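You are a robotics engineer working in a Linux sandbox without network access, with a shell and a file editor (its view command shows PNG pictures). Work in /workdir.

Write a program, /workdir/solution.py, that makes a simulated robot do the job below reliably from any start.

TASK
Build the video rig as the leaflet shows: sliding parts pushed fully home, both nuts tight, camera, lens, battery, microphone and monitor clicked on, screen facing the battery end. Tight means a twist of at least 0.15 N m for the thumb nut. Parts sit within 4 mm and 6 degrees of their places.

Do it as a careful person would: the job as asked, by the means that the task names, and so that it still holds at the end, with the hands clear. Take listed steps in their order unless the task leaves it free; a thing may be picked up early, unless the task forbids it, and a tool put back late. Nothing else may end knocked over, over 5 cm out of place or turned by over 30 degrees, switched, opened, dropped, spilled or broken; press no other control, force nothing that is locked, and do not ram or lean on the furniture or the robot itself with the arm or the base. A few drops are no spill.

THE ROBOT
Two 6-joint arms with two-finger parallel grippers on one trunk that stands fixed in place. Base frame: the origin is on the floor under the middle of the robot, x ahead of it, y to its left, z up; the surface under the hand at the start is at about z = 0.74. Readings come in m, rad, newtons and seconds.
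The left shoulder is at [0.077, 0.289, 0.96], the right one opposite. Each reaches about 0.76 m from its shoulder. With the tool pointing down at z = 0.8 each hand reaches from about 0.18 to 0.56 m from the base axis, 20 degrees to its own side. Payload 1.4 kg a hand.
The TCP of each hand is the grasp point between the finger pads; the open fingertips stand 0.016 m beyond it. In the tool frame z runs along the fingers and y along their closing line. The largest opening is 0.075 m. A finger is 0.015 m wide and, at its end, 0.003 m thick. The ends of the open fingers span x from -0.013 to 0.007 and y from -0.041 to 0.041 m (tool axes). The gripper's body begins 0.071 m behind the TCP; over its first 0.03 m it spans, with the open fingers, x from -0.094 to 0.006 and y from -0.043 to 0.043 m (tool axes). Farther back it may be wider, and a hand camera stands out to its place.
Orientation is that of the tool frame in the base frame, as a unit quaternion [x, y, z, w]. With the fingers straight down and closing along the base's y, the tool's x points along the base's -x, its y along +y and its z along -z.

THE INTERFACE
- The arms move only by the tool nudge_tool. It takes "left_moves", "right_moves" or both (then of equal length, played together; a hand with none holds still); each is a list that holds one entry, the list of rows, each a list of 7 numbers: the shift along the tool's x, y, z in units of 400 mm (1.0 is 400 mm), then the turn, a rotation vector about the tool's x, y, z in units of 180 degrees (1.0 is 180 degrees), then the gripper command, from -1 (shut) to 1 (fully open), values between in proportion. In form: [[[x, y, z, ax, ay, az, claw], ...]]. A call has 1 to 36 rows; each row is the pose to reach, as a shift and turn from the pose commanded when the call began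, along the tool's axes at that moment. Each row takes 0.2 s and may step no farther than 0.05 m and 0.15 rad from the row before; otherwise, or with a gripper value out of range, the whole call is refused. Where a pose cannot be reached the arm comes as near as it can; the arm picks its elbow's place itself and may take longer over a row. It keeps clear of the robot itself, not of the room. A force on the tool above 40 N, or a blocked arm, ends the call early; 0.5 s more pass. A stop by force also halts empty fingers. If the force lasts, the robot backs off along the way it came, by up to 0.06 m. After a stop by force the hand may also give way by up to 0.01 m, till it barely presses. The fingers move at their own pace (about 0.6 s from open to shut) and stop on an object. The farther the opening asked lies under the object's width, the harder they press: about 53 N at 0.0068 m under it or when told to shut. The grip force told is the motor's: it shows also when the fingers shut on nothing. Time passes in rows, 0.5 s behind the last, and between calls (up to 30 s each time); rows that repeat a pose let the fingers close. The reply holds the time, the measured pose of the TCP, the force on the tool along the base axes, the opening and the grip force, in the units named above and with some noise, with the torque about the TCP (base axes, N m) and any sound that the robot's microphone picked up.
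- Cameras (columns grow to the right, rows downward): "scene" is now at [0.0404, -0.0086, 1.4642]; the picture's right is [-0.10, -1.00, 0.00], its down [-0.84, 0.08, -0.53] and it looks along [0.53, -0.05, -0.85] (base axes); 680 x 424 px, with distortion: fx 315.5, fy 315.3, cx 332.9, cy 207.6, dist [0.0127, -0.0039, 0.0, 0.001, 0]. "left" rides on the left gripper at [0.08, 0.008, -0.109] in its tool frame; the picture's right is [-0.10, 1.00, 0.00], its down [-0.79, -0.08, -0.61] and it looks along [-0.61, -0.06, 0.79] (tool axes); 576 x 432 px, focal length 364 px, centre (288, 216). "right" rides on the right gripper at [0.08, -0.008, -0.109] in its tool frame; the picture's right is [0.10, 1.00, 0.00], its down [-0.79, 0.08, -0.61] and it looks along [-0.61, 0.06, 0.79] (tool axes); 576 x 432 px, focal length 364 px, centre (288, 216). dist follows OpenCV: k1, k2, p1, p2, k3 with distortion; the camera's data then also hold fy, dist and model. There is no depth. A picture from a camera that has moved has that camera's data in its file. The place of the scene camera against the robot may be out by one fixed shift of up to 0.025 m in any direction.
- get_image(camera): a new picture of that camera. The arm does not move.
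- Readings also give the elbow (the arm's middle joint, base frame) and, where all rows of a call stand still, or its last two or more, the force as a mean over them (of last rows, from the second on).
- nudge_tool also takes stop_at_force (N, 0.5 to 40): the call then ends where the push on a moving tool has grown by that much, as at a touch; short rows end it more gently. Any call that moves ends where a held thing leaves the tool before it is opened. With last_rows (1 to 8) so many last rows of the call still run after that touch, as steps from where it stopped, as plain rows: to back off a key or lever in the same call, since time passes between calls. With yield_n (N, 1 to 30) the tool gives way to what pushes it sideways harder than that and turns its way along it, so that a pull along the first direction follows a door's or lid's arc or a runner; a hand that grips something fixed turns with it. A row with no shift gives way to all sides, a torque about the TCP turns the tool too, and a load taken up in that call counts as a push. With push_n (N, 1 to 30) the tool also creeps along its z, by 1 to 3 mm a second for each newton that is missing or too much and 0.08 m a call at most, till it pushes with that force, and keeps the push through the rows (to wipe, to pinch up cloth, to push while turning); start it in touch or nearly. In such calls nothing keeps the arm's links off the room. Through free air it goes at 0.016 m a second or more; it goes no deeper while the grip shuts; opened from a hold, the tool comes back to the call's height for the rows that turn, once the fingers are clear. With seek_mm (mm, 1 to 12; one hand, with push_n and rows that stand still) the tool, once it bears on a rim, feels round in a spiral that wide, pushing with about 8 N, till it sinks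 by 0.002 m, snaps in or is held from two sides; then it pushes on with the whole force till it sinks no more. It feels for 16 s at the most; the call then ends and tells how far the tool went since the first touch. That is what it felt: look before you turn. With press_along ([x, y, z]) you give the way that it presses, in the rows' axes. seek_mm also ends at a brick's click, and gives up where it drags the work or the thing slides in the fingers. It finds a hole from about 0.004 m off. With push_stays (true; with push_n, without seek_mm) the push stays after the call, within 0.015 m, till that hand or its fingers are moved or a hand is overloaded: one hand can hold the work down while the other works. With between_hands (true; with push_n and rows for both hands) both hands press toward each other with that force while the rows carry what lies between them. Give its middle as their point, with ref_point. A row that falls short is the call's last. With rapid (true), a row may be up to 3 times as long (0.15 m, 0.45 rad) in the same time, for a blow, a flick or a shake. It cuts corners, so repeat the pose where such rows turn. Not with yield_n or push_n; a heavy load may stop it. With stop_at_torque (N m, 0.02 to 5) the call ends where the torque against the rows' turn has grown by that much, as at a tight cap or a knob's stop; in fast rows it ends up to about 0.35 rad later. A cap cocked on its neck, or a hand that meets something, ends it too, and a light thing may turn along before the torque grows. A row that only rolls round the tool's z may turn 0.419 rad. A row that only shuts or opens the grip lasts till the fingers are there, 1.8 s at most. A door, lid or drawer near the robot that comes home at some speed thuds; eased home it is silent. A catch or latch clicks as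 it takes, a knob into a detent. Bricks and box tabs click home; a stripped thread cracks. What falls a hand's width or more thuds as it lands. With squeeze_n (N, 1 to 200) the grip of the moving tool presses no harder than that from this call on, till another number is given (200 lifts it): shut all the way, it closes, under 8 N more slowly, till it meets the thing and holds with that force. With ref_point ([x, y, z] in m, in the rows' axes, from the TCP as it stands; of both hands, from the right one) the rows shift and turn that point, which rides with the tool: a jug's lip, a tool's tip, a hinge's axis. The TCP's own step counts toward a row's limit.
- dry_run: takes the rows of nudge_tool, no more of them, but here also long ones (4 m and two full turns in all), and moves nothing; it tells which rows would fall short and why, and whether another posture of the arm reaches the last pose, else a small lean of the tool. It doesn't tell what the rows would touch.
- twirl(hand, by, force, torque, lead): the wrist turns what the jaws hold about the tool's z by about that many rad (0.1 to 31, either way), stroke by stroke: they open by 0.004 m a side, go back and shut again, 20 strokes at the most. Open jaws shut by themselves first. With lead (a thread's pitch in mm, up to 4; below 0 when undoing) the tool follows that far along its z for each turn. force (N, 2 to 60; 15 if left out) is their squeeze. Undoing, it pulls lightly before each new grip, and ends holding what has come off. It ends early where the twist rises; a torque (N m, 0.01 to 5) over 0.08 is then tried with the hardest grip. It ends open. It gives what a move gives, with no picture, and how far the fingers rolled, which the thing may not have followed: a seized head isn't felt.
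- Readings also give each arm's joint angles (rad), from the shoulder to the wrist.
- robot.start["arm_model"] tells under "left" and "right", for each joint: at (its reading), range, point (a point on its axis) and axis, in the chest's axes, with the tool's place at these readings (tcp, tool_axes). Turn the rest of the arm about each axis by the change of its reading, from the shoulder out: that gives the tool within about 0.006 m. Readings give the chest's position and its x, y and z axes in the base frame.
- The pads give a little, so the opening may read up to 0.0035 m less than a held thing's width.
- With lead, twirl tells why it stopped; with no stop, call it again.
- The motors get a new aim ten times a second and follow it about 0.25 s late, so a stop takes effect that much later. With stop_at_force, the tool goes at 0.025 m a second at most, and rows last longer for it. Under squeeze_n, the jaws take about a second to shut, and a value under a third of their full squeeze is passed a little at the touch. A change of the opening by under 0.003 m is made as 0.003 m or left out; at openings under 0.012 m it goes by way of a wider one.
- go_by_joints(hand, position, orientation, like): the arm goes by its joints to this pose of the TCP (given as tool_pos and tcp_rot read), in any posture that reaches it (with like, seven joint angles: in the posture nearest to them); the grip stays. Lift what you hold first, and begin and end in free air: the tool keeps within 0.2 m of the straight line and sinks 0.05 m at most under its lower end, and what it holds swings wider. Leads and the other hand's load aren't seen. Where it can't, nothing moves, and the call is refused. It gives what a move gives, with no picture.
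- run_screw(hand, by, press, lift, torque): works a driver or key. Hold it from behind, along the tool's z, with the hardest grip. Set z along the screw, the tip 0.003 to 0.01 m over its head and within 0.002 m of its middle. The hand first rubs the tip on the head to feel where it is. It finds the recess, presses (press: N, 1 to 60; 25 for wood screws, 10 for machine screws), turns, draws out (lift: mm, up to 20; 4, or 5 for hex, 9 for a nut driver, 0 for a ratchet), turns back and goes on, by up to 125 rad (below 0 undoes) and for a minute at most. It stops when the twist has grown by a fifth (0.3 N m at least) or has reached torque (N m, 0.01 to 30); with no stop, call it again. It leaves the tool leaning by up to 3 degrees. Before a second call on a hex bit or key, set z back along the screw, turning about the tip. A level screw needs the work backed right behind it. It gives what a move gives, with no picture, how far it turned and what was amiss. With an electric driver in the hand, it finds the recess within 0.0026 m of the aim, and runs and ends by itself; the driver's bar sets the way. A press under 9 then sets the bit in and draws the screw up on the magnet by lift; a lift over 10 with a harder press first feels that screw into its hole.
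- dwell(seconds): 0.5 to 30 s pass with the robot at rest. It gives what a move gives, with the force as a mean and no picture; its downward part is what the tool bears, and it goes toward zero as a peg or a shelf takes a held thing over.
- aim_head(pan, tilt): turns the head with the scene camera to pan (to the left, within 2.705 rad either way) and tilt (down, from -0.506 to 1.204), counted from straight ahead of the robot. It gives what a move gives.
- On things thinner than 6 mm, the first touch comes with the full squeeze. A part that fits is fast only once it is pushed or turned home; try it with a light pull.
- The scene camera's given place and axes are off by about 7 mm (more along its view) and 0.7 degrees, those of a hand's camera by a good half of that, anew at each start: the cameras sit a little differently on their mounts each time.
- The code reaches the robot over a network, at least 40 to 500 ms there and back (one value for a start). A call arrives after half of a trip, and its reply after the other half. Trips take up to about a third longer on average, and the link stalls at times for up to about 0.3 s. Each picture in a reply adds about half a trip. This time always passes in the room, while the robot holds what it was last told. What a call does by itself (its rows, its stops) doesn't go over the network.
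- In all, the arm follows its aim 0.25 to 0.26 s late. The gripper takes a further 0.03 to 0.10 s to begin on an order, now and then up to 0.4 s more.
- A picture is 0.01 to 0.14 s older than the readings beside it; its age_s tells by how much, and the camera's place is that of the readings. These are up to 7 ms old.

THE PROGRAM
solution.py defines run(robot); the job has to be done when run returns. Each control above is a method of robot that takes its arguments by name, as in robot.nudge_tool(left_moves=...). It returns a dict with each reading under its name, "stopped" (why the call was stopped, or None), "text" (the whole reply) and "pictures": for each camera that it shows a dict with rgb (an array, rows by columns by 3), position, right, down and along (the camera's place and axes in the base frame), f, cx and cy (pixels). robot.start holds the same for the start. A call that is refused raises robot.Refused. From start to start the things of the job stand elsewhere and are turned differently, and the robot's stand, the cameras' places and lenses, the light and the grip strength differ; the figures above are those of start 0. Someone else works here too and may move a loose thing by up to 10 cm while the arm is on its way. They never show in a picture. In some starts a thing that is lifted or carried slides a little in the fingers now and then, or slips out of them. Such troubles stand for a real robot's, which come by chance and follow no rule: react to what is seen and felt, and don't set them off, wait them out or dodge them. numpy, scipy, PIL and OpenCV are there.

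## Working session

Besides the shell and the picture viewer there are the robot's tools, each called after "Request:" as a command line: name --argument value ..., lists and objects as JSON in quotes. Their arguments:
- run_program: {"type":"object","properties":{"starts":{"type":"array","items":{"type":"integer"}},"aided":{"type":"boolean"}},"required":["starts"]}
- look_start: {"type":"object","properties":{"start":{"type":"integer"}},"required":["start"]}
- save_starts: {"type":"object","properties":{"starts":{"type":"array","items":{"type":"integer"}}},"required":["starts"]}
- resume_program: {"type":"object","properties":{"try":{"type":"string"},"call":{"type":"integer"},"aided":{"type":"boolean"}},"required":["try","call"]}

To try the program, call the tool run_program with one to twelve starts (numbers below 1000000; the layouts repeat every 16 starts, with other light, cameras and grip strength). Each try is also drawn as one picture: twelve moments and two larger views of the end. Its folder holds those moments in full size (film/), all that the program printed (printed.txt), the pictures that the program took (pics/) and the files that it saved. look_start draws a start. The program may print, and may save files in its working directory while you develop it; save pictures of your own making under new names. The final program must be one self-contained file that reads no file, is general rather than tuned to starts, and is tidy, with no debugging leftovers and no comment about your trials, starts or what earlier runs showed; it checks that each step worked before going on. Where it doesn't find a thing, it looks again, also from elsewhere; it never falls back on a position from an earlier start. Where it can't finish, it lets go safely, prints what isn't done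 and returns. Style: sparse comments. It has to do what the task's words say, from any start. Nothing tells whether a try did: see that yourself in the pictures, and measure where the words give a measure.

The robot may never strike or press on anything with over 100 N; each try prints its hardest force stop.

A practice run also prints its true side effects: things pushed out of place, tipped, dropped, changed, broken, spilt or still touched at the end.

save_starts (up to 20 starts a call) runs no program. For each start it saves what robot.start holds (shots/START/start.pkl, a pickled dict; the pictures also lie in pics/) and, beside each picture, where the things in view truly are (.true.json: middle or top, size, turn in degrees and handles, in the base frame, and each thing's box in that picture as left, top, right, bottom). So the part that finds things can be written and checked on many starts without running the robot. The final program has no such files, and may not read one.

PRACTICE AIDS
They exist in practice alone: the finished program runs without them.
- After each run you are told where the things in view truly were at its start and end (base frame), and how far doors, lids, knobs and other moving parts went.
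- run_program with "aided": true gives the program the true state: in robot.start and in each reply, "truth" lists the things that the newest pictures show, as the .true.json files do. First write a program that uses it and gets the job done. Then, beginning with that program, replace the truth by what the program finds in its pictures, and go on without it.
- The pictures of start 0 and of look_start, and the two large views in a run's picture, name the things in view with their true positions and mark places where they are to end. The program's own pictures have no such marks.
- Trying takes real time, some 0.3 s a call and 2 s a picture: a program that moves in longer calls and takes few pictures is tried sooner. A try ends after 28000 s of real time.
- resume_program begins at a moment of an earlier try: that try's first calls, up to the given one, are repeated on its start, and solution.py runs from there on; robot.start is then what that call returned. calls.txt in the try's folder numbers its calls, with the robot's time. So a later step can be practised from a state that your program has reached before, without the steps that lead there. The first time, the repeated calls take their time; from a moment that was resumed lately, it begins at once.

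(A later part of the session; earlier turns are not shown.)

```bash
cd /workdir/dev; cat detect.py world.py
```

```text
from space import *


def stance(name, R=np.eye(3)):
    """The pose of a part that lies turned by R, with its middle over the origin and the table at z = 0."""
    model = MODELS[name]
    return pose(R, -np.r_[(R @ model.centre)[:2], (model.skin @ R[2]).min()])


def on_table(x, y, yaw):
    return pose(rz(yaw), (x, y, TABLE))


QUARTER = PI / 2
# The ways in which each thing can lie: the usual ones, and those after a fall.
USUAL = {name: [np.eye(3)] for name in SHAPES}
USUAL.update(camera=[np.eye(3), rx(QUARTER), rx(-QUARTER)], battery=[np.eye(3), ry(QUARTER)],
             mic=[np.eye(3), rx(1.6), rx(-1.6)], monitor=[np.eye(3), ry(-1.69)], filter=[ry(QUARTER)])
FALLEN = {'focus': [ry(1.3), ry(-1.3)], 'matte': [ry(QUARTER), ry(-QUARTER)], 'lens': [ry(-QUARTER)],
          'camera': [ry(QUARTER), ry(-QUARTER)], 'battery': [ry(-QUARTER), rx(QUARTER), rx(-QUARTER), rx(PI)],
          'monitor': [rx(QUARTER), rx(-QUARTER), ry(1.69)], 'nut': [rx(PI), ry(QUARTER)]}
STANCES = {name: [stance(name, R) for R in USUAL[name] + FALLEN.get(name, [])] for name in SHAPES}
ANCHOR = {'focus': 'red', 'nut': 'red', 'battery': 'orange', 'plate': 'light', 'mic': 'yellow', 'rod': 'light',
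          'monitor': 'dark', 'filter': 'blue', 'full filter rest': 'blue', 'full rod rest': 'wood',
          'rod rest': 'wood', 'lens rest': 'wood', 'filter rest': 'wood'}
CELLS, SHIFTS, YAWS = 28, 9, 24


def billboard(n, cell):
    u = (np.arange(n) - (n - 1) / 2) * cell
    return np.stack([*np.meshgrid(u, u), np.ones((n, n))], -1)


def facing(direction):
    right = unit(np.cross(direction, Z) + 1e-9 * Y)
    return np.column_stack([right, np.cross(unit(direction), right), unit(direction)])


def rim(mask):
    return (cv2.dilate(mask.astype(np.uint8), np.ones((5, 5), np.uint8)[1:-1, 1:-1]) > 0) & ~mask


@functools.cache
def templates(name, k, elevation):
    """For each yaw, the weights with which the classes of a patch of pixels speak for the part."""
    model, S, distance = MODELS[name], STANCES[name][k], 0.45
    R = facing(np.array([np.cos(elevation), 0, -np.sin(elevation)]))
    eye = inv(pose(R, apply(S, model.centre) - distance * R[:, 2]))
    rays = billboard(CELLS, 2.3 * model.radius / CELLS / distance).reshape(-1, 3)
    out = []
    for yaw in np.arange(YAWS) * 2 * PI / YAWS:
        _, body, _, _, paint = cast_rays(rays, [(model, eye @ pose(rz(yaw)) @ S)])
        mask = body >= 0
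        ring = rim(mask.reshape(CELLS, CELLS)).ravel()
        out.append(AGREES[paint] * (0.6 * mask / mask.sum() + 0.4 * ring / ring.sum())[:, None])
    return np.array(out, np.float32).reshape(YAWS, -1)


def on_level(view, rays, z):
    """Where rays, given in the base frame, meet this height."""
    eye = view.pose[:3, 3]
    return eye + rays * ((z - eye[2]) / np.minimum(rays[..., 2:], -1e-3))


def seeds(view, name):
    """Places where the picture has much of the thing's colour."""
    small = view.classes[1::3, 1::3]
    table = np.argwhere(cv2.erode((small == 0).astype(np.uint8), np.ones((3, 3), np.uint8)))[:, ::-1]
    if len(table) < 50:
        return []
    hull = cv2.fillConvexPoly(np.zeros(small.shape, np.uint8), cv2.convexHull(table.astype(np.int32)), 1)
    mask = (small == CLASSES.index(ANCHOR.get(name, 'dark'))) & (cv2.dilate(hull, np.ones((7, 7), np.uint8)) > 0)
    if name == 'monitor':
        mask |= small == CLASSES.index('screen')
    sigma = 0.4 * MODELS[name].radius * view.f / 3 / (1.15 * (view.pose[2, 3] - TABLE))
    density = cv2.GaussianBlur(mask.astype(np.float32), (0, 0), sigma)
    v, u = np.nonzero((density >= cv2.dilate(density, np.ones((5, 5), np.uint8))) & (density > 0.05))
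    order = np.argsort(-density[v, u])
    places = on_level(view, view.rays(np.column_stack([u, v])[order] * 3.0 + 1) @ view.pose[:3, :3].T, TABLE + 0.02)
    return [p for p in places if 0.1 < p[0] < 0.82 and abs(p[1]) < 0.8 and
            np.linalg.norm(p - view.pose[:3, 3]) < 0.68][:8]


def rough_poses(view, name, stances):
    """The best template matches of a thing in a view: score, stance and place on the table."""
    model, found = MODELS[name], []
    for seed in seeds(view, name):
        d = seed - view.pose[:3, 3]
        R = facing(d)
        rays = billboard(CELLS + 2 * SHIFTS, 2.3 * model.radius / CELLS / np.linalg.norm(d)) @ R.T
        patch = view.class_at(view.project(rays @ view.pose[:3, :3]))
        onehot = np.eye(len(CLASSES), dtype=np.float32)[patch]
        windows = np.lib.stride_tricks.sliding_window_view(onehot, (CELLS, CELLS, len(CLASSES)))
        windows = windows.reshape((2 * SHIFTS + 1) ** 2, -1)
        for k in stances:
            score = windows @ templates(name, k, round(np.arcsin(-R[2, 2]) * 5) / 5).T
            best = score.max(0) - 1e-4 * np.arange(YAWS)
            for j in np.flatnonzero((best >= np.roll(best, 1)) & (best > np.roll(best, -1)) & (best > 0.68)):
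                row, col = np.array(divmod(score[:, j].argmax(), 2 * SHIFTS + 1)) + CELLS // 2
                ray = rays[row - 1:row + 1, col - 1:col + 1].mean((0, 1))
                p = on_level(view, ray, TABLE + apply(STANCES[name][k], model.centre)[2])
                found.append((best[j], k, on_table(p[0], p[1], np.arctan2(d[1], d[0]) + j * 2 * PI / YAWS)))
    found.sort(key=lambda f: -f[0])
    return [f for f in found[:8 if name == 'nut' else 4] if f[0] > found[0][0] - 0.15]


def patch_of(view, model, M, n=44):
    c = apply(M, model.centre)
    R = facing(c[[2, 0, 1]])[[1, 2, 0]]
    rays = billboard(n, 2.5 * model.radius / n / max(np.linalg.norm(c), 1.3 * model.radius)).reshape(-1, 3) @ R.T
    rays[:, 2] = np.maximum(rays[:, 2], 1e-3)
    return view.project(rays)


def agreement(view, model, M, others=()):
    """How much of a part shows at pose M, how well its colours agree, and how much of its rim is as expected."""
    uv = patch_of(view, model, M)
    depth, body, _, _, paint, _ = view.cast(uv, [(model, M), *others])
    whole = np.isfinite(cast_rays(view.rays(uv), [(model, M)])[0])
    seen = view.class_at(uv)
    good, shown = AGREES[paint, seen], seen < len(CLASSES) - 1
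    inside, ring = shown & (body == 0), shown & rim(whole.reshape(44, 44)).ravel()
    return inside.sum() / max(whole.sum(), 1), good[inside].sum() / max(inside.sum(), 1), \
        good[ring].sum() / max(ring.sum(), 1)


def preference(view, model, A, B, others=()):
    """How much better the colours agree with pose B than with A, where the two differ in paint."""
    uv = patch_of(view, model, A, 70)
    uv = uv[view.inside(uv)]
    if not len(uv):
        return 0.0
    a, b = (view.cast(uv, [(model, M), *others]) for M in (A, B))
    i = np.flatnonzero((a[1] == 0) & (b[1] == 0) & (a[4] != b[4]) & (view.block_depth(uv) > a[0]))
    if not len(i):
        return 0.0
    seen = np.log(view.sample(view.soft, uv[i]) + 8)
    off = [np.minimum(np.abs(seen - np.log(r[5][i] + 8)).mean(1), 0.8) for r in (a, b)]
    return np.sum(off[0] - off[1]) / np.sum(a[1] == 0)
from arm import *
from detect import *

PLAIN = ('base', 'full rod rest', 'full filter rest', 'plate', 'focus', 'battery', 'mic')
KINDS = PLAIN + ('camera', 'full lens rest', 'matte', 'monitor', 'nut', 'nut')
# Turns about a part's middle that leave it looking much the same.
TWINS = {'camera': [rz(PI)], 'battery': [rx(PI), rx(QUARTER), rx(-QUARTER)], 'matte': [rz(PI)], 'lens': [rz(PI)]}


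def yaw_of(M):
    return np.arctan2(M[1, 0] - M[0, 1], M[0, 0] + M[1, 1])


def turned(model, M, R):
    return M @ pose(R, model.centre - R @ model.centre)


def doubt(view, model, M, slide, spin, shift=0.0025, turn=0.012):
    """Covariance of a pose in a view: the camera's own, and the thing's sliding and spinning on the table."""
    A, up = adjoint(inv(M)), M[:3, :3].T @ view.up
    spinning = np.r_[np.cross(model.centre, up), up]
    cov = A @ spread(shift, turn) @ A.T + spin ** 2 * np.outer(spinning, spinning)
    cov[:3, :3] += slide ** 2 * (np.eye(3) - np.outer(up, up))
    return cov


class Match(Fit):
    """A fit, with how much of the thing shows and how well edges and colours agree."""

    def __init__(self, view, model, M, cov, others=(), wide=True):
        super().__init__(view, model, M, cov, others, wide)
        self.view = view
        self.shown, self.colours, surroundings = agreement(view, model, self.M, others)
        self.quality = self.score * self.colours * (0.5 + 0.5 * surroundings)

    @property
    def place(self):
        return self.view.pose @ self.M


class Spot:
    """Where a thing lies on the table, with its sightings there."""

    def __init__(self, M, stance):
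        P = M @ inv(stance)
        self.P, self.stance, self.sightings = on_table(P[0, 3], P[1, 3], yaw_of(P)), stance, []

    @property
    def M(self):
        return self.P @ self.stance

    def add(self, match):
        view, A = match.view, adjoint(inv(match.M))
        K = np.linalg.inv(np.eye(6) + match.info @ A @ spread(0.0015, 0.008) @ A.T)
        self.sightings.append((view.arm, view.read, view.arm.mount @ match.M, K @ match.info, K @ match.pull))


def adjust(arms, spots, rounds=2, tolerance=3.0):
    """Fits the arms' joint errors and the spots to all sightings."""
    spots = [s for s in spots if s.sightings]
    firmness = np.r_[np.tile(1 / ERROR_SPREAD ** 2, 2), np.tile([400, 400, 10], len(spots))]
    for _ in range(rounds):
        H, g = np.diag(firmness), np.zeros(len(firmness))
        for arm, k in zip(arms, (slice(0, 12), slice(12, 24))):
            g[k] = H[k, k] @ (USUAL_ERRORS - arm.errors) - arm.tip_firmness @ arm.errors
            H[k, k] += arm.tip_firmness
        for i, spot in enumerate(spots):
            B = adjoint(inv(spot.stance))[:, [0, 1, 5]]
            for arm, read, seen, W, pull in spot.sightings:
                M = arm.at(read + arm.error_at(read)) @ seen
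                J = arm.sensitivity(read, M[:3, 3])
                A, off = np.hstack([-(M[:3, :3].T @ J.reshape(2, 3, 12)).reshape(6, 12), B]), twist_between(M, spot.M)
                k = np.r_[12 * arms.index(arm) + np.arange(12), 24 + 3 * i + np.arange(3)]
                weight = 1 / (1 + off @ W @ off / tolerance ** 2)
                H[np.ix_(k, k)] += weight * A.T @ W @ A
                g[k] += weight * A.T @ (pull - W @ off)
        step = np.linalg.solve(H, g)
        for arm, change in zip(arms, step[:24].reshape(2, 12)):
            arm.errors = arm.errors + change
        for spot, (x, y, yaw) in zip(spots, step[24:].reshape(-1, 3)):
            spot.P = spot.P @ pose(rz(yaw), (x, y, 0))


class Thing:
    """A part or a rest. It rides on a carrier: a spot, a hand or the base."""

    def __init__(self, name):
        self.name, self.model, self.carrier, self.offset = name, MODELS[name], None, np.eye(4)

    def ride(self, carrier, offset=np.eye(4)):
        self.carrier, self.offset = carrier, offset

    @property
    def M(self):
        return self.carrier.M @ self.offset

    @property
    def centre(self):
        return apply(self.M, self.model.centre)

    @property
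    def lying(self):
        return isinstance(self.carrier, Spot)


@functools.lru_cache(400)
def candidates(view, name, fallen=False):
    model, found = MODELS[name], []
    for _, k, P in rough_poses(view, name, range(len(STANCES[name] if fallen else USUAL[name]))):
        M = inv(view.pose) @ P @ STANCES[name][k]
        found.append(Match(view, model, M, doubt(view, model, M, 0.003, 0.14, 0.006, 0.035)))
        found[-1].stance = STANCES[name][k]
    return [m for m in found if m.shown > 0.4 and m.quality > 0.2]


class World:
    """What is known of the things and of the arms' errors."""

    def __init__(self, robot):
        self.robot, self.arms = robot, [Arm(robot, side) for side in SIDE]
        self.things, self.spots, self.table = [], [], np.zeros((0, 2))

    def all(self, name):
        return [t for t in self.things if t.name == name]

    def bodies(self, *without, view=None):
        frame = inv(view.pose) if view else np.eye(4)
        return [(t.model, frame @ t.M) for t in self.things if t not in without and t.carrier]

    def lay(self, thing, M, stance=None):
        if stance is None:
            stance = max(STANCES[thing.name], key=lambda S: M[2, :3] @ S[2, :3])
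        self.spots.append(Spot(M, stance))
        thing.ride(self.spots[-1])

    def match(self, view, thing, slide=0.002, spin=0.03, M=None):
        M = inv(view.pose) @ (thing.M if M is None else M)
        return Match(view, thing.model, M, doubt(view, thing.model, M, slide, spin), self.bodies(thing, view=view))

    def matches(self, views, thing, M=None):
        centre = apply(thing.M if M is None else M, thing.model.centre)
        found = []
        for view in views:
            c = apply(inv(view.pose), centre)
            if 0.03 < c[2] < 0.7 and view.inside(view.project(c), -0.5 * thing.model.radius * view.f / c[2]):
                found.append(self.match(view, thing, 0.003, 0.05, M))
        return [m for m in found if m.shown > 0.25]

    def best_twin(self, thing, matches, lead=0.0):
        """The turn of a thing that its colours speak for, if not the one assumed."""
        votes = [(sum(preference(m.view, thing.model, m.M, turned(thing.model, m.M, R), self.bodies(thing, view=m.view))
                      for m in matches), R) for R in TWINS.get(thing.name, [])]
        vote, R = max(votes, key=lambda v: v[0], default=(0, None))
        return R if vote > lead else None

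    def find(self, thing, views, fallen=False):
        """Looks for a thing anywhere in these views, and lays it where it is found."""
        model, guesses, best, most = thing.model, [], None, 0.08
        for m in sorted((m for v in views for m in candidates(v, thing.name, fallen)), key=lambda m: -m.quality):
            spot = Spot(m.place, m.stance)
            free = body_distance(skin_balls(model, spot.M), self.bodies(thing)) > -0.004 and body_distance(
                np.r_[apply(spot.M, model.centre), 0][None], self.bodies(thing)) > 0.008
            near = [gap(spot.P, g.P) for g in guesses if g.stance is spot.stance]
            if free and len(guesses) < 6 and not any(d < 0.02 and (a < 0.3 or thing.name == 'nut') for d, a in near):
                guesses.append(spot)
        for spot in guesses:
            matches = self.matches(views, thing, spot.M)
            support = sum(m.shown * (m.quality - 0.28) for m in matches)
            if support > most:
                best, most = (spot, matches), support
        if not best:
            return False
        spot, matches = best
        R = self.best_twin(thing, matches)
        self.lay(thing, spot.M if R is None else turned(model, spot.M, R))
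        for m in matches if R is None else self.matches(views, thing):
            if m.quality > 0.3:
                thing.carrier.add(m)
        adjust(self.arms, self.spots)
        return True

    def calibrate(self, views):
        """A first fit of the arms' errors, on the things that are hard to mistake."""
        spots = []
        for name in PLAIN:
            found = [max(c, key=lambda m: m.quality) for c in (candidates(v, name) for v in views) if c]
            if found:
                best = max(found, key=lambda m: m.quality)
                spots.append(Spot(best.place, best.stance))
                for m in found:
                    d, a = gap(m.place, best.place)
                    if m.quality > 0.35 and d < 0.12 and a < 0.5:
                        spots[-1].add(m)
        for tolerance in (20, 8, 3):
            adjust(self.arms, spots, 3, tolerance)
        self.spots += spots
        return spots

    def map_table(self, views):
        """The outline of as much of the table as has been seen."""
        x, y = np.meshgrid(np.arange(0.1, 0.8, 0.01), np.arange(-0.8, 0.8, 0.01))
        points, votes = np.stack([x, y, 0 * x + TABLE], -1), 0 * x
        for view in views:
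            P = apply(inv(view.pose), points)
            seen = np.where(P[..., 2] > 0.05, view.class_at(view.project(P)), len(CLASSES) - 1)
            votes += ((seen == 0) - 0.3 * ((seen > 0) & (seen < len(CLASSES) - 1))) / np.sum(P * P, -1)
        green = cv2.morphologyEx((votes > 0).astype(np.uint8), cv2.MORPH_OPEN, np.ones((4, 4), np.uint8))
        _, labels, stats, _ = cv2.connectedComponentsWithStats(green)
        if len(stats) > 1:
            self.table = ConvexHull(points[labels == 1 + stats[1:, cv2.CC_STAT_AREA].argmax(), :2]).equations

    def from_edge(self, points):
        return -(points[..., :2] @ self.table[:, :2].T + self.table[:, 2]).max(-1)

    def take_stock(self, views):
        """Finds the things that are still unknown, and parts the rests from what lies on them."""
        for thing in [t for t in self.things if not t.carrier]:
            if self.find(thing, views) and thing.name.startswith('full '):
                rest = Thing(thing.name[5:])
                self.lay(rest, thing.M)
                self.things[self.things.index(thing)] = rest
                for name, place in CRADLED[rest.name]:
                    self.things.append(Thing(name))
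                    place = np.array(place) / 1000
                    self.lay(self.things[-1], thing.M @ shift(*place), shift(z=place[2]))
        return all(t.carrier for t in self.things)
```

```bash
cd /workdir/dev; cat grasps.py plan.py plantest.py skills.py harness.py
```

```text
from motion import *


class Grasp:
    """A tool pose in a part's frame. Those that put the part on the rig have its turn there."""

    def __init__(self, G, width, cost=0.0, spare=18, turn=None, skew=0.0):
        self.G, self.width, self.cost, self.turn, self.skew = G, width / 1000, cost, turn, skew
        self.opening = min((width + spare) / 1000, FULL)


def tool_at(tip, closing, approach):
    """The tool pose with the middle between its fingertips at this point, given in mm."""
    R = np.column_stack([np.cross(closing, approach), closing, approach])
    return pose(R, (np.array(tip) - R @ (-1.5, 0, 16)) / 1000)


def fan(points, closing, width, angles, reach=0, cost=0.0, spare=18, around=None, skew=0):
    """Grasps from many sides of the closing line, with the fingertips so far past each point."""
    grasps, around = [], (-Z if abs(closing[2]) < 0.99 else -X) if around is None else around
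    for point, angle, sign in itertools.product(points, np.radians(angles), (1, -1)):
        approach = rexp(closing * angle) @ around
        for lean in np.radians(np.unique(pm(skew))):
            R = rexp(np.cross(closing, approach) * lean)
            G = tool_at(point + reach * R @ approach, sign * R @ closing, R @ approach)
            grasps.append(Grasp(G, width, cost, spare, skew=lean))
    return grasps


def final(tip, closing, width, cameras, turns=(0,), cost=0.0, spare=14):
    """Upright grasps with the hand's camera on one of these sides, for each turn that leaves the part the same."""
    return [Grasp(pose(rz(-turn)) @ tool_at(tip, closing * np.sign(np.cross(closing, -Z) @ camera), -Z), width, cost,
                  spare, pose(rz(turn))) for camera in cameras for turn in turns]


ROUND, STEEP, TWELVE = np.arange(0, 360, 15), np.arange(-45, 46, 7.5), np.arange(12) * PI / 6
GRASPS = {
    'rod': final((25, 0, -5.5), Y, 15, [-X], (0, PI)) + fan([(0, 0, -5)], Y, 15, STEEP, spare=14),
    'lens': final((-46, 0, -11), Y, 48.4, [-X]) + final((-32, 0, -11), Y, 48.4, [X], cost=0.2)
    + fan([(-35, 0, 0)], Y, 48.4, ROUND, 11),
    'focus': final((0, 0, -8), X, 24.8, [Y, -Y]) + fan([(0, -8, -8), (0, 18, -8)], X, 24.8, STEEP, cost=0.1)
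    + fan([(0, 0, 3), (0, 22, 3)], X, 24.8, STEEP[::2], 3, 2.0, 24, skew=14),
    'matte': final((-4, 0, 81), X, 40, [Y, -Y]) + fan([(-4, 0, 66), (-4, -22, 72), (-4, 22, 72)], X, 40, STEEP)
    + fan([(-4, 0, 88)], X, 40, STEEP[::2], 16, 2.0, 35, skew=14)
    + fan([(-4, 0, 90)], X, 40, STEEP[::2], 16, 3.0, 35, skew=28),
    'filter': final((0, 0, 83), X, 7.2, [Y, -Y], (0, PI)) + fan([(0, 0, 83)], X, 7.2, STEEP),
    'plate': final((0, 0, 2), Y, 44, [X, -X]) + fan([(0, 0, 2.5), (-20, 0, 2.5), (20, 0, 2.5)], Y, 44, STEEP, cost=0.1)
    + fan([(68, 0, 10.5)], X, 12, STEEP, cost=1.5) + fan([(-68, 0, 10.5)], X, 20, STEEP, cost=1.5),
    'battery': final((0, 0, 30), Y, 56, [X, -X], (0, PI)) + final((0, 0, 35), X, 32, [Y, -Y], (0, PI), 0.2)
    + fan([(0, 0, 30), (0, 0, 40)], Y, 56, ROUND, 12) + fan([(0, 0, 30)], X, 32, ROUND, 8)
    + fan([(0, 0, 30)], Z, 60, ROUND, 10, 0.2),
    'camera': final((0, 0, 35), Y, 58, [X, -X], spare=17) + fan([(0, 0, 38)], Y, 58, ROUND, 6)
    + fan([(0, 0, 35)], Z, 70, ROUND, 2, 1.0) + fan([(0, -6, 72.5), (0, 6, 72.5)], X, 55.7, STEEP * 1.5, cost=0.8),
    'mic': final((0, 0, 2), Y, 30, [X, -X]) + fan([(0, 0, 7)], X, 30, ROUND, 8, 0.2)
    + [g for a in np.radians(ROUND) for reach in (5, 9) for g in
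       fan([(26, 0, 36.3)], rx(a) @ Y, 19.8, (-30, 0, 30), reach, 0.5 - reach / 30, 14, rx(a) @ -Z)],
    'monitor': final((0, 0, 42), X, 16, [Y, -Y]) + fan([(0, 0, 41)], X, 16, ROUND, 2)
    + fan([(-6, 0, 5), (8, 0, 2)], Y, 30, ROUND, cost=0.3)
    + fan([(-3, -16, 41), (-3, 16, 41), (-3, -25, 41), (-3, 25, 41)], Z, 54, STEEP * 1.5, cost=0.3, spare=16),
    'nut': [g for a in TWELVE for g in final((0, 0, 5), rz(a) @ Y, 22, [rz(a) @ X], TWELVE)]
    + [g for a in TWELVE[:6] for g in fan([(0, 0, 10)], rz(a) @ Y, 22, STEEP[::2], 6)],
}


@functools.cache
def usable(name, side):
    """The grasps in which the hand can come in and shut without touching the part elsewhere."""
    own = [(MODELS[name], np.eye(4))]

    def fits(g):
        shut, wide = (hand_shape(side, round(1000 * w)) for w in (g.width + 0.003, g.opening))
        poses = [(g.G @ shift(z=-back), wide) for back in (0, 0.012, 0.03)] + [(g.G, shut)] * (g.skew == 0)
        return all(body_distance(placed(M, balls), own) > 0.0004 for M, balls in poses)

    return [g for g in GRASPS[name] if fits(g)]


class Step:
    """A part's place on the rig in mm, the way it goes there, how far, and the point that leads."""

    def __init__(self, name, place, way, depth, lead, hosts, force):
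        self.name, self.place, self.way, self.depth = name, shift(*np.array(place) / 1000), way, depth / 1000
        self.lead, self.hosts, self.force = np.array(lead) / 1000, hosts, force

    def at(self, depth):
        return shift(*self.way * (depth - self.depth)) @ self.place


STEPS = [Step('rod', (-112.5, 30, 31.1), X, 65, (100, 0, 0), ['base'], 10),
         Step('rod', (-112.5, -30, 31.1), X, 65, (100, 0, 0), ['base'], 10),
         Step('focus', (-89.9, 0, 31.1), X, 135, (12.4, 0, 0), ['base', 'rod'], 12),
         Step('camera', (-32.5, 0, 46), -Z, 7.5, (0, 0, 0), ['base'], 32),
         Step('lens', (-77.5, 0, 86), X, 10, (10, 0, 0), ['base', 'camera'], 32),
         Step('matte', (-166.5, 0, 31.1), X, 62, (16, 0, 0), ['base', 'rod'], 12),
         Step('battery', (43, 0, 46), -Z, 12, (0, 0, 0), ['base'], 32),
         Step('filter', (-157.9, 0, 47.6), -Z, 79.5, (0, 0, 0), ['matte'], 8),
         Step('plate', (-32.5, 0, 116), -Z, 17.5, (0, 0, 0), ['base', 'camera'], 10),
         Step('nut', (-57.5, 0, 124.7), -Z, 8.8, (0, 0, 0), ['camera', 'plate'], 4),
         Step('nut', (-7.5, 0, 124.7), -Z, 8.8, (0, 0, 0), ['camera', 'plate'], 4),
         Step('mic', (-100.5, 0, 124.7), -Z, 8.8, (0, 0, 0), ['camera', 'plate'], 32),
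         Step('monitor', (35.5, 0, 124.7), -Z, 8.8, (0, 0, 0), ['camera', 'plate'], 32)]
from scipy.spatial import cKDTree
from grasps import *

# Besides as they lie, parts are put down only in these ways.
STEADY = {'camera': [0, 3, 4], 'monitor': [0, 2, 3], 'battery': [0, 1, 3, 4], 'filter': [], 'rod': []}
LIFT = 0.035


def outline(bodies):
    """Points that cover the bodies as seen from above."""
    points = np.vstack([apply(M, model.skin)[:, :2] for model, M in bodies] + [np.full((1, 2), 9)])
    return np.unique(np.round(points / 0.006), axis=0) * 0.006


def built(B, steps=STEPS):
    return [(MODELS['base'], B)] + [(MODELS[s.name], B @ s.place) for s in steps]


def lanes(B, steps=STEPS):
    """The rig with the room that its sliding parts need."""
    return built(B) + [(MODELS[s.name], B @ s.at(depth)) for s in steps if s.way is X
                       for depth in np.arange(-0.015, s.depth, 0.02)]


def strain(arm, poses):
    """A cost for tool poses that grows toward the end of the arm's reach."""
    room = arm.solve(poses)[1]
    return np.where(room > 0.03, 6 * np.maximum(0.15 - room, 0), np.inf)


def fitting_cost(arm, B, step, grasps):
    """What it costs to put the part on with each grasp, for one or many poses of the base."""
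    cost = np.full(B.shape[:-2] + (len(grasps),), np.inf)
    for k, g in enumerate(grasps):
        if g.turn is not None:
            poses = [shift(z=0.03) @ step.at(-0.015), step.at(-0.015), step.place]
            cost[..., k] = strain(arm, B[..., None, :, :] @ (np.array(poses) @ g.turn @ g.G)).max(-1)
    return cost


class Planner(Mover):
    """Chooses grasps, and places where a part is put down to be gripped anew."""

    def placements(self, thing, keep_out):
        taken = cKDTree(np.vstack([outline(self.bodies(thing)), keep_out]))
        grid = np.stack(np.meshgrid(np.arange(0.22, 0.56, 0.015), np.arange(-0.56, 0.6, 0.015)), -1).reshape(-1, 2)
        free = np.minimum(taken.query(grid)[0], self.from_edge(grid) - 0.01)
        reach = np.hypot(grid[:, 0] - 0.06, np.abs(grid[:, 1]) - 0.3)
        shared = np.hypot(grid[:, 0] - 0.06, np.abs(grid[:, 1]) + 0.3) < 0.48
        worth = np.minimum(free - thing.model.radius, 0.05) - 0.5 * np.maximum(np.abs(reach - 0.34) - 0.09, 0)
        worth, spots = np.where(free > 0.035, worth + 0.02 * shared, -1), []
        while len(spots) < 14 and worth.max() > -0.1:
            spots.append(grid[worth.argmax()])
            worth[np.linalg.norm(grid - spots[-1], axis=1) < 0.06] = -1
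        stances = [STANCES[thing.name][k] for k in STEADY.get(thing.name, [0])]
        if thing.lying and thing.name not in ('filter', 'lens', 'rod'):
            stances += [thing.carrier.stance] * all(S is not thing.carrier.stance for S in stances)
        found = []
        for S, yaw in itertools.product(stances, np.arange(16) * PI / 8):
            shape = thin(outline([(thing.model, pose(rz(yaw)) @ S)])[:-1], 60)
            points = np.reshape(spots, (-1, 1, 2)) + shape
            room = np.minimum(taken.query(points)[0], self.from_edge(points)).min(1, initial=1)
            found += [(on_table(*p, yaw) @ S, 8 * max(0.05 - r, 0)) for p, r in zip(spots, room) if r > 0.018]
        return found

    def can_grip(self, arm, thing, M, grasp, bodies):
        T = M @ grasp.G
        for P in (T, T @ shift(z=-0.02), T @ shift(z=-0.045), shift(z=LIFT) @ T):
            q, room = arm.solve(P)
            if room < 0 or self.clearance(arm, q, bodies, grasp.opening, table=False) < 0.004:
                return False
        return True

    def plan(self, thing, step, B, keep_out, clear=False, shunned=()):
        """The next pick on the cheapest way onto a rig at B: arm, grasp, and where to put the part down, if at all."""
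        options = [(arm, g) for arm in self.arms for g in usable(thing.name, arm.side)]
        places, putting = (np.array(a) for a in zip((thing.M, np.inf), *self.placements(thing, keep_out)))
        gripping, fitting = [], []
        for arm in self.arms:
            grasps = usable(thing.name, arm.side)
            T, cost = places[:, None] @ np.array([g.G for g in grasps]), np.array([g.cost for g in grasps])
            hands = [hand_shape(arm.side, round(1000 * g.opening)) for g in grasps]
            rows, index = np.unique(places[:, 2].round(5), axis=0, return_inverse=True)
            low = np.array([((rows @ g.G)[:, :3] @ b[:, :3].T - b[:, 3] * 1.4).min(1) + (rows @ g.G)[:, 3]
                            for g, b in zip(grasps, hands)]).T[index]
            ok = (low > TABLE + 0.0012) & (T[..., 2, 2] < -0.2)
            c = np.full(ok.shape, np.inf)
            c[ok] = np.maximum(strain(arm, T[ok]), strain(arm, shift(z=LIFT) @ T[ok])) + 0.8 * (1 + T[ok][:, 2, 2])
            gripping.append(c + cost / 2)
            fitting.append(fitting_cost(arm, B, step, grasps) + cost / 2)
        gripping, fitting = np.hstack(gripping), np.hstack(fitting)
        skewed = np.array([g.skew != 0 for _, g in options])
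        gripping[1:, skewed] = np.inf
        gripping[0] += [2.0 * sum(o == s for s in shunned) for o in options]
        others = [t for t in self.things if t is not thing and t.carrier and not (
            t.name == thing.name + ' rest' or thing.name == t.name == 'rod' and t.lying)]
        bodies, rig, checked = [(t.model, t.M) for t in others], built(B, STEPS[:STEPS.index(step)]), set()
        while True:
            to_go, routes = [fitting], []
            for _ in range(4):
                pick = (gripping + to_go[-1]).argmin(1)
                value = 1 + putting + (gripping + to_go[-1]).min(1)
                place = (gripping + value[:, None]).argmin(0)
                via = (gripping + value[:, None]).min(0)
                routes.append((pick, place, via))
                to_go.append(np.minimum(fitting, via))
            total = gripping[0] + (routes[-1][2] if clear else to_go[-1])
            k = total.argmin()
            if not np.isfinite(total[k]):
                return None
            path = [(0, k)]
            for pick, place, via in routes[::-1]:
                if via[k] < fitting[k] or clear and len(path) == 1:
                    path += [(place[k], k), (place[k], pick[place[k]])]
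                    k = path[-1][1]
            for p, k in path + [(-1, k)]:
                arm, g = options[k]
                if (p, k) not in checked:
                    checked.add((p, k))
                    if p < 0:
                        q = arm.solve(B @ step.at(step.depth - 0.015 * (step.name == 'focus')) @ g.turn @ g.G)[0]
                        if step.name != 'rod' and self.clearance(arm, q, rig, g.width + 0.006) < 0.0005:
                            fitting[k] = np.inf
                            break
                    elif not self.can_grip(arm, thing, places[p], g, bodies):
                        gripping[p, k] = np.inf
                        break
            else:
                self.path = [(p, *options[k], places[p]) for p, k in path], total.min(), len(checked)
                return *options[path[0][1]], places[path[1][0]] if len(path) > 1 else None
import sys; sys.path.insert(0,'/workdir/dev')
from plan import *
from data import NAMES,true_pose,truths
import pickle,time
class Fake:
    def __init__(s,start): s.start=start
def truth_world(s,cls=Planner):
    w=cls(Fake(pickle.load(open(f'/workdir/shots/{s}/start.pkl','rb'))))
    for t in truths(s):
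        if t['name'] in NAMES:
            n,M=true_pose(t); th=Thing(n); w.things.append(th)
            w.lay(th,M,shift(z={'rod':0.0191,'lens':0.03,'filter':0.0044}[n]) if n in('rod','lens','filter') else None)
    w.table=ConvexHull(np.array(corners((0.2,0.72),(-0.47,0.68),(0,)))[:,:2]).equations
    return w
if __name__=='__main__':
  print({n:len(usable(n,'left')) for n in GRASPS})
  for s in map(int,sys.argv[1:]):
    w=truth_world(s); B=on_table(0.36,-0.03,-PI/2); out=[]; t0=time.time()
    w.things=[t for t in w.things if t.name!='base']; keep=outline(lanes(B))
    for step in STEPS:
        c=w.all(step.name)
        if not c: continue
        r=w.plan(c[0],step,B,keep)
        out.append(step.name[:3]+':'+('FAIL' if r is None else ''.join(a.side[0] for p,a,g,M in w.path[0][::2])+('*' if r[1].skew else '')+f'/{w.path[1]:.1f}'))
        w.things.remove(c[0])
    print(s,round(time.time()-t0),' '.join(out),flush=True)
from motion import *

WEIGHT = {}


class Moved(Trouble):
    """A thing is not where it was thought to be."""


class Grasp:
    """A tool pose in a part's frame: the fingertips go so far past a point between them. Lengths in mm."""

    def __init__(self, point, closing, approach, width, reach, cost=0.0):
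        self.G = pose(np.column_stack([np.cross(closing, approach), closing, approach]),
                      (np.array(point) + (reach - 16) * approach) / 1000)
        self.width, self.cost = width / 1000, cost
        self.opening = min(self.width + 0.018, FULL)


class Handler(Mover):
    """Picks things up and puts them down."""

    def headroom(self, arm, M, opening, load=None):
        """The tool pose raised until hand and load are clear of everything."""
        for h in (0.035, 0.05, 0.065, 0.08, 0.1, 0.125):
            q, room = arm.solve(shift(z=h) @ M)
            if room < -0.02 or self.clearance(arm, q, self.bodies(arm.held), opening, load) > 0.016:
                break
        return shift(z=h) @ M

    def inspect(self, arm, thing, view=None):
        """Where a lying thing is as this hand sees it."""
        view = view or arm.view()
        match = self.match(view, thing, 0.005, 0.08)
        print('  see', thing.name, round(match.quality, 2), twist_between(thing.M, match.place) * 1000)
        if match.quality < 0.3 or match.shown < 0.2:
            raise Moved(f'the {thing.name} is not where it was')
        thing.carrier.add(match)
        adjust(self.arms, self.spots)
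        return match.place

    def check_hold(self, arm, view=None, loose=1.0):
        """Measures how the held thing sits in the fingers."""
        view, thing = view or arm.view(), arm.held
        A = adjoint(inv(thing.offset))
        cov = A @ np.diag([0.003 * loose, 0.001, 0.003 * loose, 0.02, 0.07 * loose, 0.02]) ** 2 @ A.T
        match = Match(view, thing.model, inv(arm.mount) @ thing.offset, cov, self.bodies(thing, view=view))
        offset = arm.mount @ match.M
        print('  hold', thing.name, round(match.score, 2), round(match.colours, 2), match.n, twist_between(inv(thing.offset), inv(offset)) * 1000)
        thing.offset = offset
        return match

    def pick(self, arm, thing, grasp):
        arm.opening = grasp.opening
        self.travel(arm, self.headroom(arm, thing.M @ grasp.G, grasp.opening), True)
        M = self.inspect(arm, thing) @ grasp.G
        arm.slide(shift(z=(arm.goal - M)[2, 3]) @ M)
        arm.settle(M)
        arm.grip(0)
        print('  grip', thing.name, round(arm.width * 1000, 1), grasp.width * 1000)
        arm.held = thing
        thing.ride(arm, inv(grasp.G))
        arm.load = WEIGHT.get(thing.name, 0), apply(thing.offset, thing.model.centre)
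        up = self.headroom(arm, M, arm.width, skin_balls(thing.model, thing.offset))
        b = arm.bias
        arm.slide(up, 0.01, True)
        J = jacobian(arm.side, arm.q, thing.centre)[2]
        print('  weight', round(J[1:3] @ (STIFFNESS * (arm.solve(up)[0] - arm.q))[1:3] / (J[1:3] @ J[1:3]), 1))
        self.check_hold(arm)

    def let_go(self, arm, opening):
        arm.held, arm.load = None, None
        arm.lean(arm.tool, 0 * Z, 0 * Z, 3)
        arm.grip(opening)

    def line_up(self, arm, host, place, point):
        """Brings the held thing to a place in its host's frame, going by pictures that show both."""
        thing, where = arm.held, host.M
        for k in range(4):
            arm.settle(where @ place @ inv(thing.offset), 0.0005, 3, apply(thing.offset, point))
            view = arm.view()
            self.check_hold(arm, view, 0.3)
            match = self.match(view, host, M=where)
            where = match.place
            off = apply(inv(where) @ thing.M, point) - apply(place, point)
            print('  line', round(match.quality, 2), match.n, off * 1000, rlog((inv(where @ place) @ thing.M)[:3, :3]) * 1000)
            if np.linalg.norm(off) < 0.0008:
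                break
        return where
import sys,os,pickle,time,glob,traceback; sys.path.insert(0,'/workdir/dev')
import numpy as np
np.set_printoptions(precision=1,suppress=True,linewidth=170)
class Proxy:
    def __init__(s,robot,n=0): s.r,s.start,s.n,s.truth,s.log=robot,robot.start,n,[],[]
    def __getattr__(s,k):
        f=getattr(s.r,k)
        def g(**kw):
            r=f(**kw); s.n+=1
            if r.get('truth'): s.truth=r['truth']
            return r
        return g
def save(w,tag):
    r=w.robot; keep=[(a.robot,a.blocks,a.reply) for a in w.arms]; w.robot=None
    for a in w.arms: a.robot,a.blocks,a.reply=None,{},None
    import copyreg,vision
    names={id(m):k for k,m in vision.MODELS.items()}
    class P(pickle.Pickler):
        def persistent_id(s,o): return names.get(id(o)) if isinstance(o,vision.Model) else None
    P(open(f'ck_{tag}.pkl','wb')).dump((w.__dict__,r.n)); print(f'[ck {tag} call {r.n}]')
    w.robot=r
    for a,k in zip(w.arms,keep): a.robot,a.blocks,a.reply=k
def load(cls,robot,path):
    import vision
    class U(pickle.Unpickler):
        def persistent_load(s,k): return vision.MODELS[k]
    d,n=U(open(glob.glob(path)[0],'rb')).load(); w=cls.__new__(cls); w.__dict__=d; w.robot=robot and Proxy(robot,n)
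    for a in w.arms: a.robot=w.robot
    return w
```

```bash
cd /workdir/dev; export OMP_NUM_THREADS=1 OPENBLAS_NUM_THREADS=1; sed -i 's/self.G, self.width, self.cost, self.turn, self.skew = G, width \/ 1000, cost, turn, skew/self.G, self.width, self.cost, self.turn, self.skew = G, width \/ 1000, cost, turn, float(skew)/' grasps.py; cat data.py; timeout 500 python plantest.py 0 1 2 3
```

```text
import sys; sys.path.insert(0,'/workdir/dev')
import pickle
from hand import *
from explore import truths,CAM
NAMES={'rig base':'base','support rod':'rod','focus unit':'focus','matte box':'matte','filter frame':'filter','top plate':'plate','box camera':'camera','camera lens':'lens','rig battery':'battery','thumb nut':'nut','camera microphone':'mic','camera monitor':'monitor','rod rest':'rod rest','lens rest':'lens rest','filter rest':'filter rest'}
def campose(p): return pose(Rot.from_matrix(np.array([p['right'],p['down'],p['along']]).T).as_matrix(),p['position'])
def true_pose(t):
    n=NAMES[t['name']]; y=np.radians(t['yaw']); k=np.radians(t['tilt']); R=rz(y)
    if t['tilt']>45:
        if n in('camera','mic'): R=R@rx(k)
        if n=='rod': R=rz(y-PI/2)
        if n=='lens': R=rz(y+PI/2)
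        if n=='battery': R=R@ry(k)
        if n=='monitor': R=R@ry(k)@rz(PI)
    return n,pose(R,np.array(t['centre'])-R@MODELS[n].centre)
import functools
@functools.cache
def mount(s,side):
    d=pickle.load(open(f'/workdir/shots/{s}/start.pkl','rb'))
    return find_mount(side,[(View(d['pictures'][side]),0.075)],CAM[side])
@functools.cache
def open_block(s,side):
    d=pickle.load(open(f'/workdir/shots/{s}/start.pkl','rb'))
    return hand_depth(d['pictures'][side],side,0.075,mount(s,side))
def draw(view,bodies,sc=2,crop=None,gamma=0.55,others=True):
    im=cv2.resize((255*(view.rgb[...,::-1]/255)**gamma).astype(np.uint8),None,fx=sc,fy=sc,interpolation=cv2.INTER_CUBIC)
    pts=[]
    for k,(m,M) in enumerate(bodies):
        e=Edges(view,m,M,[b for j,b in enumerate(bodies) if j!=k] if others else [],5)
        if e.n<8: continue
        w=e.match(M,0.8)[3]
        for uv,ww in zip(e.uv,w):
            x,y=np.rint((uv+0.5)*sc-0.5).astype(int); im[y:y+2,x:x+2]=(0,255,0) if ww>0.4 else (255,0,255)
        if crop==k: pts=e.uv
    if crop is not None and len(pts):
        lo,hi=pts.min(0),pts.max(0); c=(lo+hi)/2*sc; h=(hi-lo).max()*sc*0.55+8
        im=cv2.getRectSubPix(im,(int(2*h),int(2*h)),tuple(map(float,c)))
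    return im[::-1,::-1].copy()
def sheet(ims,out,cols=4,size=400):
    ims=[cv2.resize(i,(size,int(size*ims[0].shape[0]/ims[0].shape[1])),interpolation=cv2.INTER_AREA) for i in ims]
    while len(ims)%cols: ims.append(ims[0]*0)
    cv2.imwrite(out,np.vstack([np.hstack(ims[i:i+cols]) for i in range(0,len(ims),cols)]))
def views(name,starts=(1,12)):
    for s in starts:
        log=pickle.load(open(f'/workdir/runs/006_start{s}/log.pkl','rb'))
        th=[true_pose(t) for t in truths(s) if t['name'] in NAMES]
        for i,l in enumerate(log):
            if name is None or NAMES[l['name']]==name:
                yield s,i,l,View(l['pic'],open_block(s,l['side'])),inv(campose(l['pic'])@inv(CAM[l['side']])@mount(s,l['side'])),th
{'rod': 28, 'lens': 50, 'focus': 87, 'matte': 136, 'filter': 30, 'plate': 132, 'battery': 200, 'camera': 114, 'mic': 204, 'monitor': 118, 'nut': 228}
0 2 rod:l/0.0 rod:l/0.0 foc:ll/1.2 cam:rrr/3.9 len:l/0.0 mat:ll/1.1 bat:rr/1.5 pla:rr/1.7 nut:r/0.0 nut:rr/1.5 mic:lll/3.1 mon:rrr/3.8
1 2 rod:FAIL rod:l/0.0 foc:l/0.0 cam:rr/2.5 len:ll/1.5 mat:l/0.0 bat:rrr/2.5 fil:FAIL pla:r/0.4 nut:l/0.0 nut:FAIL mic:rl/2.1 mon:rrr/3.8
2 2 rod:l/0.0 rod:l/0.0 foc:ll/1.1 cam:rr/2.3 len:l/0.0 mat:ll/1.1 bat:rrr/2.5 fil:FAIL pla:rr/3.1 nut:r/0.0 nut:r/0.0 mic:rl/2.3 mon:rrr/3.8
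3 2 rod:l/0.0 rod:l/0.0 foc:rl/1.6 cam:ll/2.3 len:l/0.0 mat:ll/1.1 bat:rrr/2.5 fil:FAIL pla:r/0.4 nut:lr/1.2 nut:l/0.0 mic:FAIL mon:rrr/3.8
```

View /workdir/tmp/top.png

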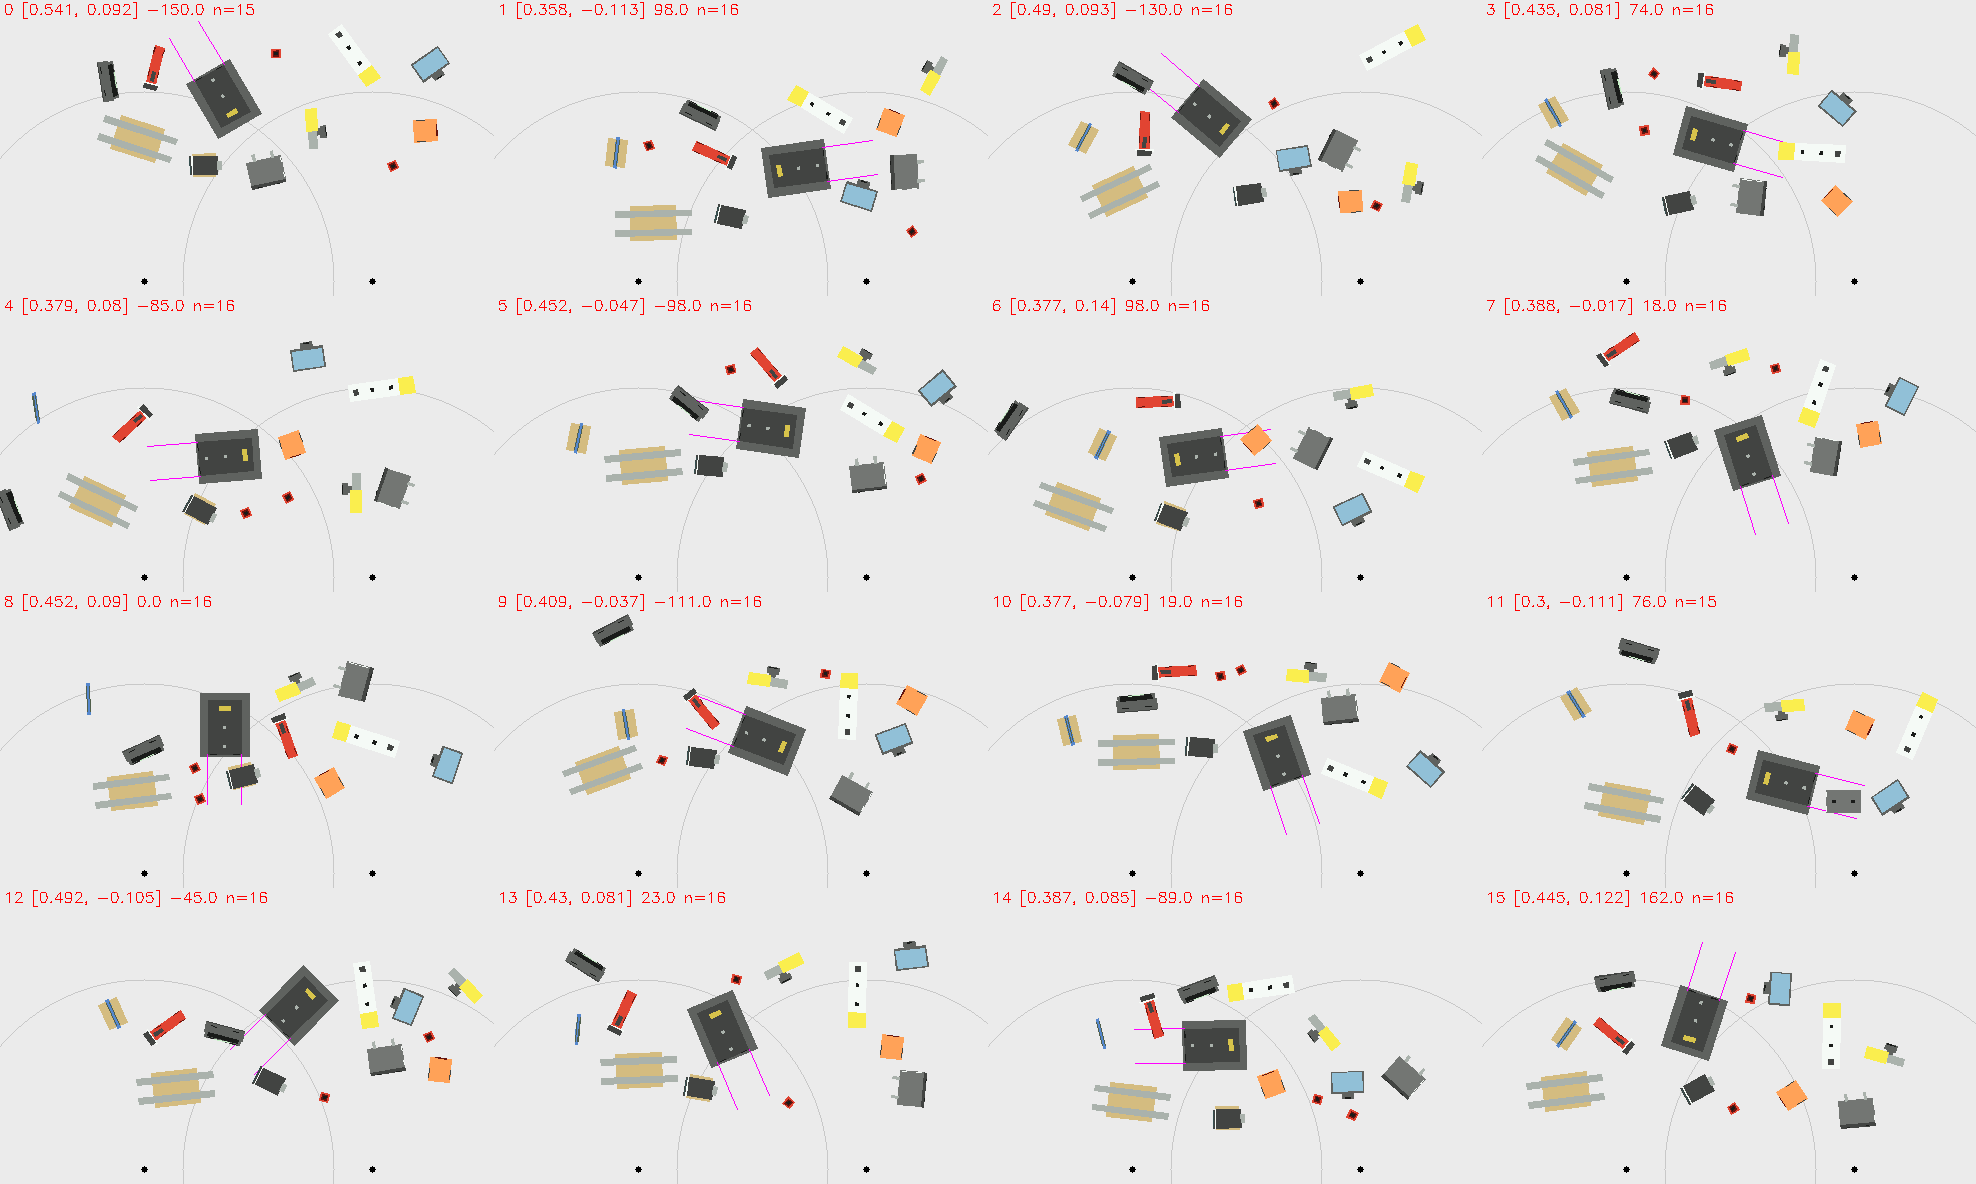

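```bash
cd /workdir/dev; export OMP_NUM_THREADS=1 OPENBLAS_NUM_THREADS=1; timeout 500 python plantest.py 4 5 6 7 8 9 10 11 12 13 14 15 | tail -12
```

```text
4 2 rod:l/0.0 rod:l/0.0 foc:ll/1.0 cam:rr/2.3 len:ll/1.1 mat:l/0.0 bat:rrr/2.5 fil:FAIL pla:r/0.4 nut:l/0.0 nut:l/0.0 mic:rll/3.0 mon:rrrr/5.7
5 1 rod:l/0.0 rod:l/0.0 foc:rll/2.7 cam:rrr/3.9 len:l/0.0 mat:l/0.0 bat:rr/1.5 fil:FAIL pla:r/0.8 nut:lr/1.2 nut:r/0.0 mic:rll/3.0 mon:rrr/3.8
6 1 rod:FAIL rod:l/0.0 foc:l/0.0 cam:ll/2.8 len:ll/1.2 mat:ll/1.1 bat:rr/1.7 fil:FAIL pla:r/0.4 nut:l/0.0 mic:rrl/3.3 mon:rrr/3.8
7 2 rod:l/0.0 rod:l/0.0 foc:FAIL cam:ll/2.3 len:l/0.0 mat:l/0.0 bat:rr/1.5 fil:FAIL pla:rr/1.5 nut:rr/1.2 nut:l/0.0 mic:lll/3.5 mon:rrr/3.8
8 2 rod:l/0.0 rod:l/0.0 foc:l/0.0 cam:rrr/3.9 len:l/0.0 mat:l/0.0 bat:rrr/2.5 fil:FAIL pla:r/0.4 nut:l/0.0 nut:l/0.0 mic:rll/3.0 mon:rrrr/5.1
9 1 rod:l/0.0 rod:l/0.0 foc:l/0.4 cam:lll/3.9 len:l/0.0 mat:FAIL bat:rr/1.5 fil:FAIL pla:r/0.4 nut:l/0.0 nut:r/0.6 mic:rl/2.4 mon:rrr/3.8
10 1 rod:l/0.0 rod:l/0.0 foc:ll/1.8 cam:rrr/3.9 len:l/0.0 mat:l/0.0 bat:rrr/2.5 fil:FAIL pla:r/0.4 nut:lr/1.2 nut:lr/1.3 mic:rll/3.4 mon:rrr/3.8
11 1 rod:l/0.0 rod:l/0.0 foc:ll/1.0 cam:r/0.0 len:ll/1.1 mat:FAIL bat:rrr/2.5 fil:FAIL pla:r/0.4 nut:l/0.0 mic:rll/3.3 mon:rrr/3.8
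12 2 rod:l/0.0 rod:l/0.0 foc:ll/1.1 cam:rll/4.0 len:l/0.0 mat:l/0.0 bat:rrr/2.5 fil:FAIL pla:rr/1.4 nut:r/0.0 nut:r/0.0 mic:rll/3.3 mon:rrr/3.8
13 2 rod:l/0.0 rod:l/0.0 foc:l/0.0 cam:rr/2.3 len:l/0.0 mat:ll/1.2 bat:rr/1.5 fil:FAIL pla:rr/1.4 nut:ll/1.2 nut:l/0.0 mic:rll/3.5 mon:rrr/3.8
14 2 rod:FAIL rod:l/0.0 foc:ll/1.0 cam:rrr/4.0 len:FAIL mat:ll/1.1 bat:rrr/2.5 fil:FAIL pla:rr/1.5 nut:FAIL nut:r/0.0 mic:rll/3.0 mon:rrr/3.8
15 2 rod:l/0.0 rod:l/0.0 foc:ll/1.1 cam:FAIL len:l/0.0 mat:ll/1.0 bat:rrr/2.5 fil:FAIL pla:r/0.4 nut:ll/1.1 nut:r/0.1 mic:rl/2.1 mon:rrr/3.8
```

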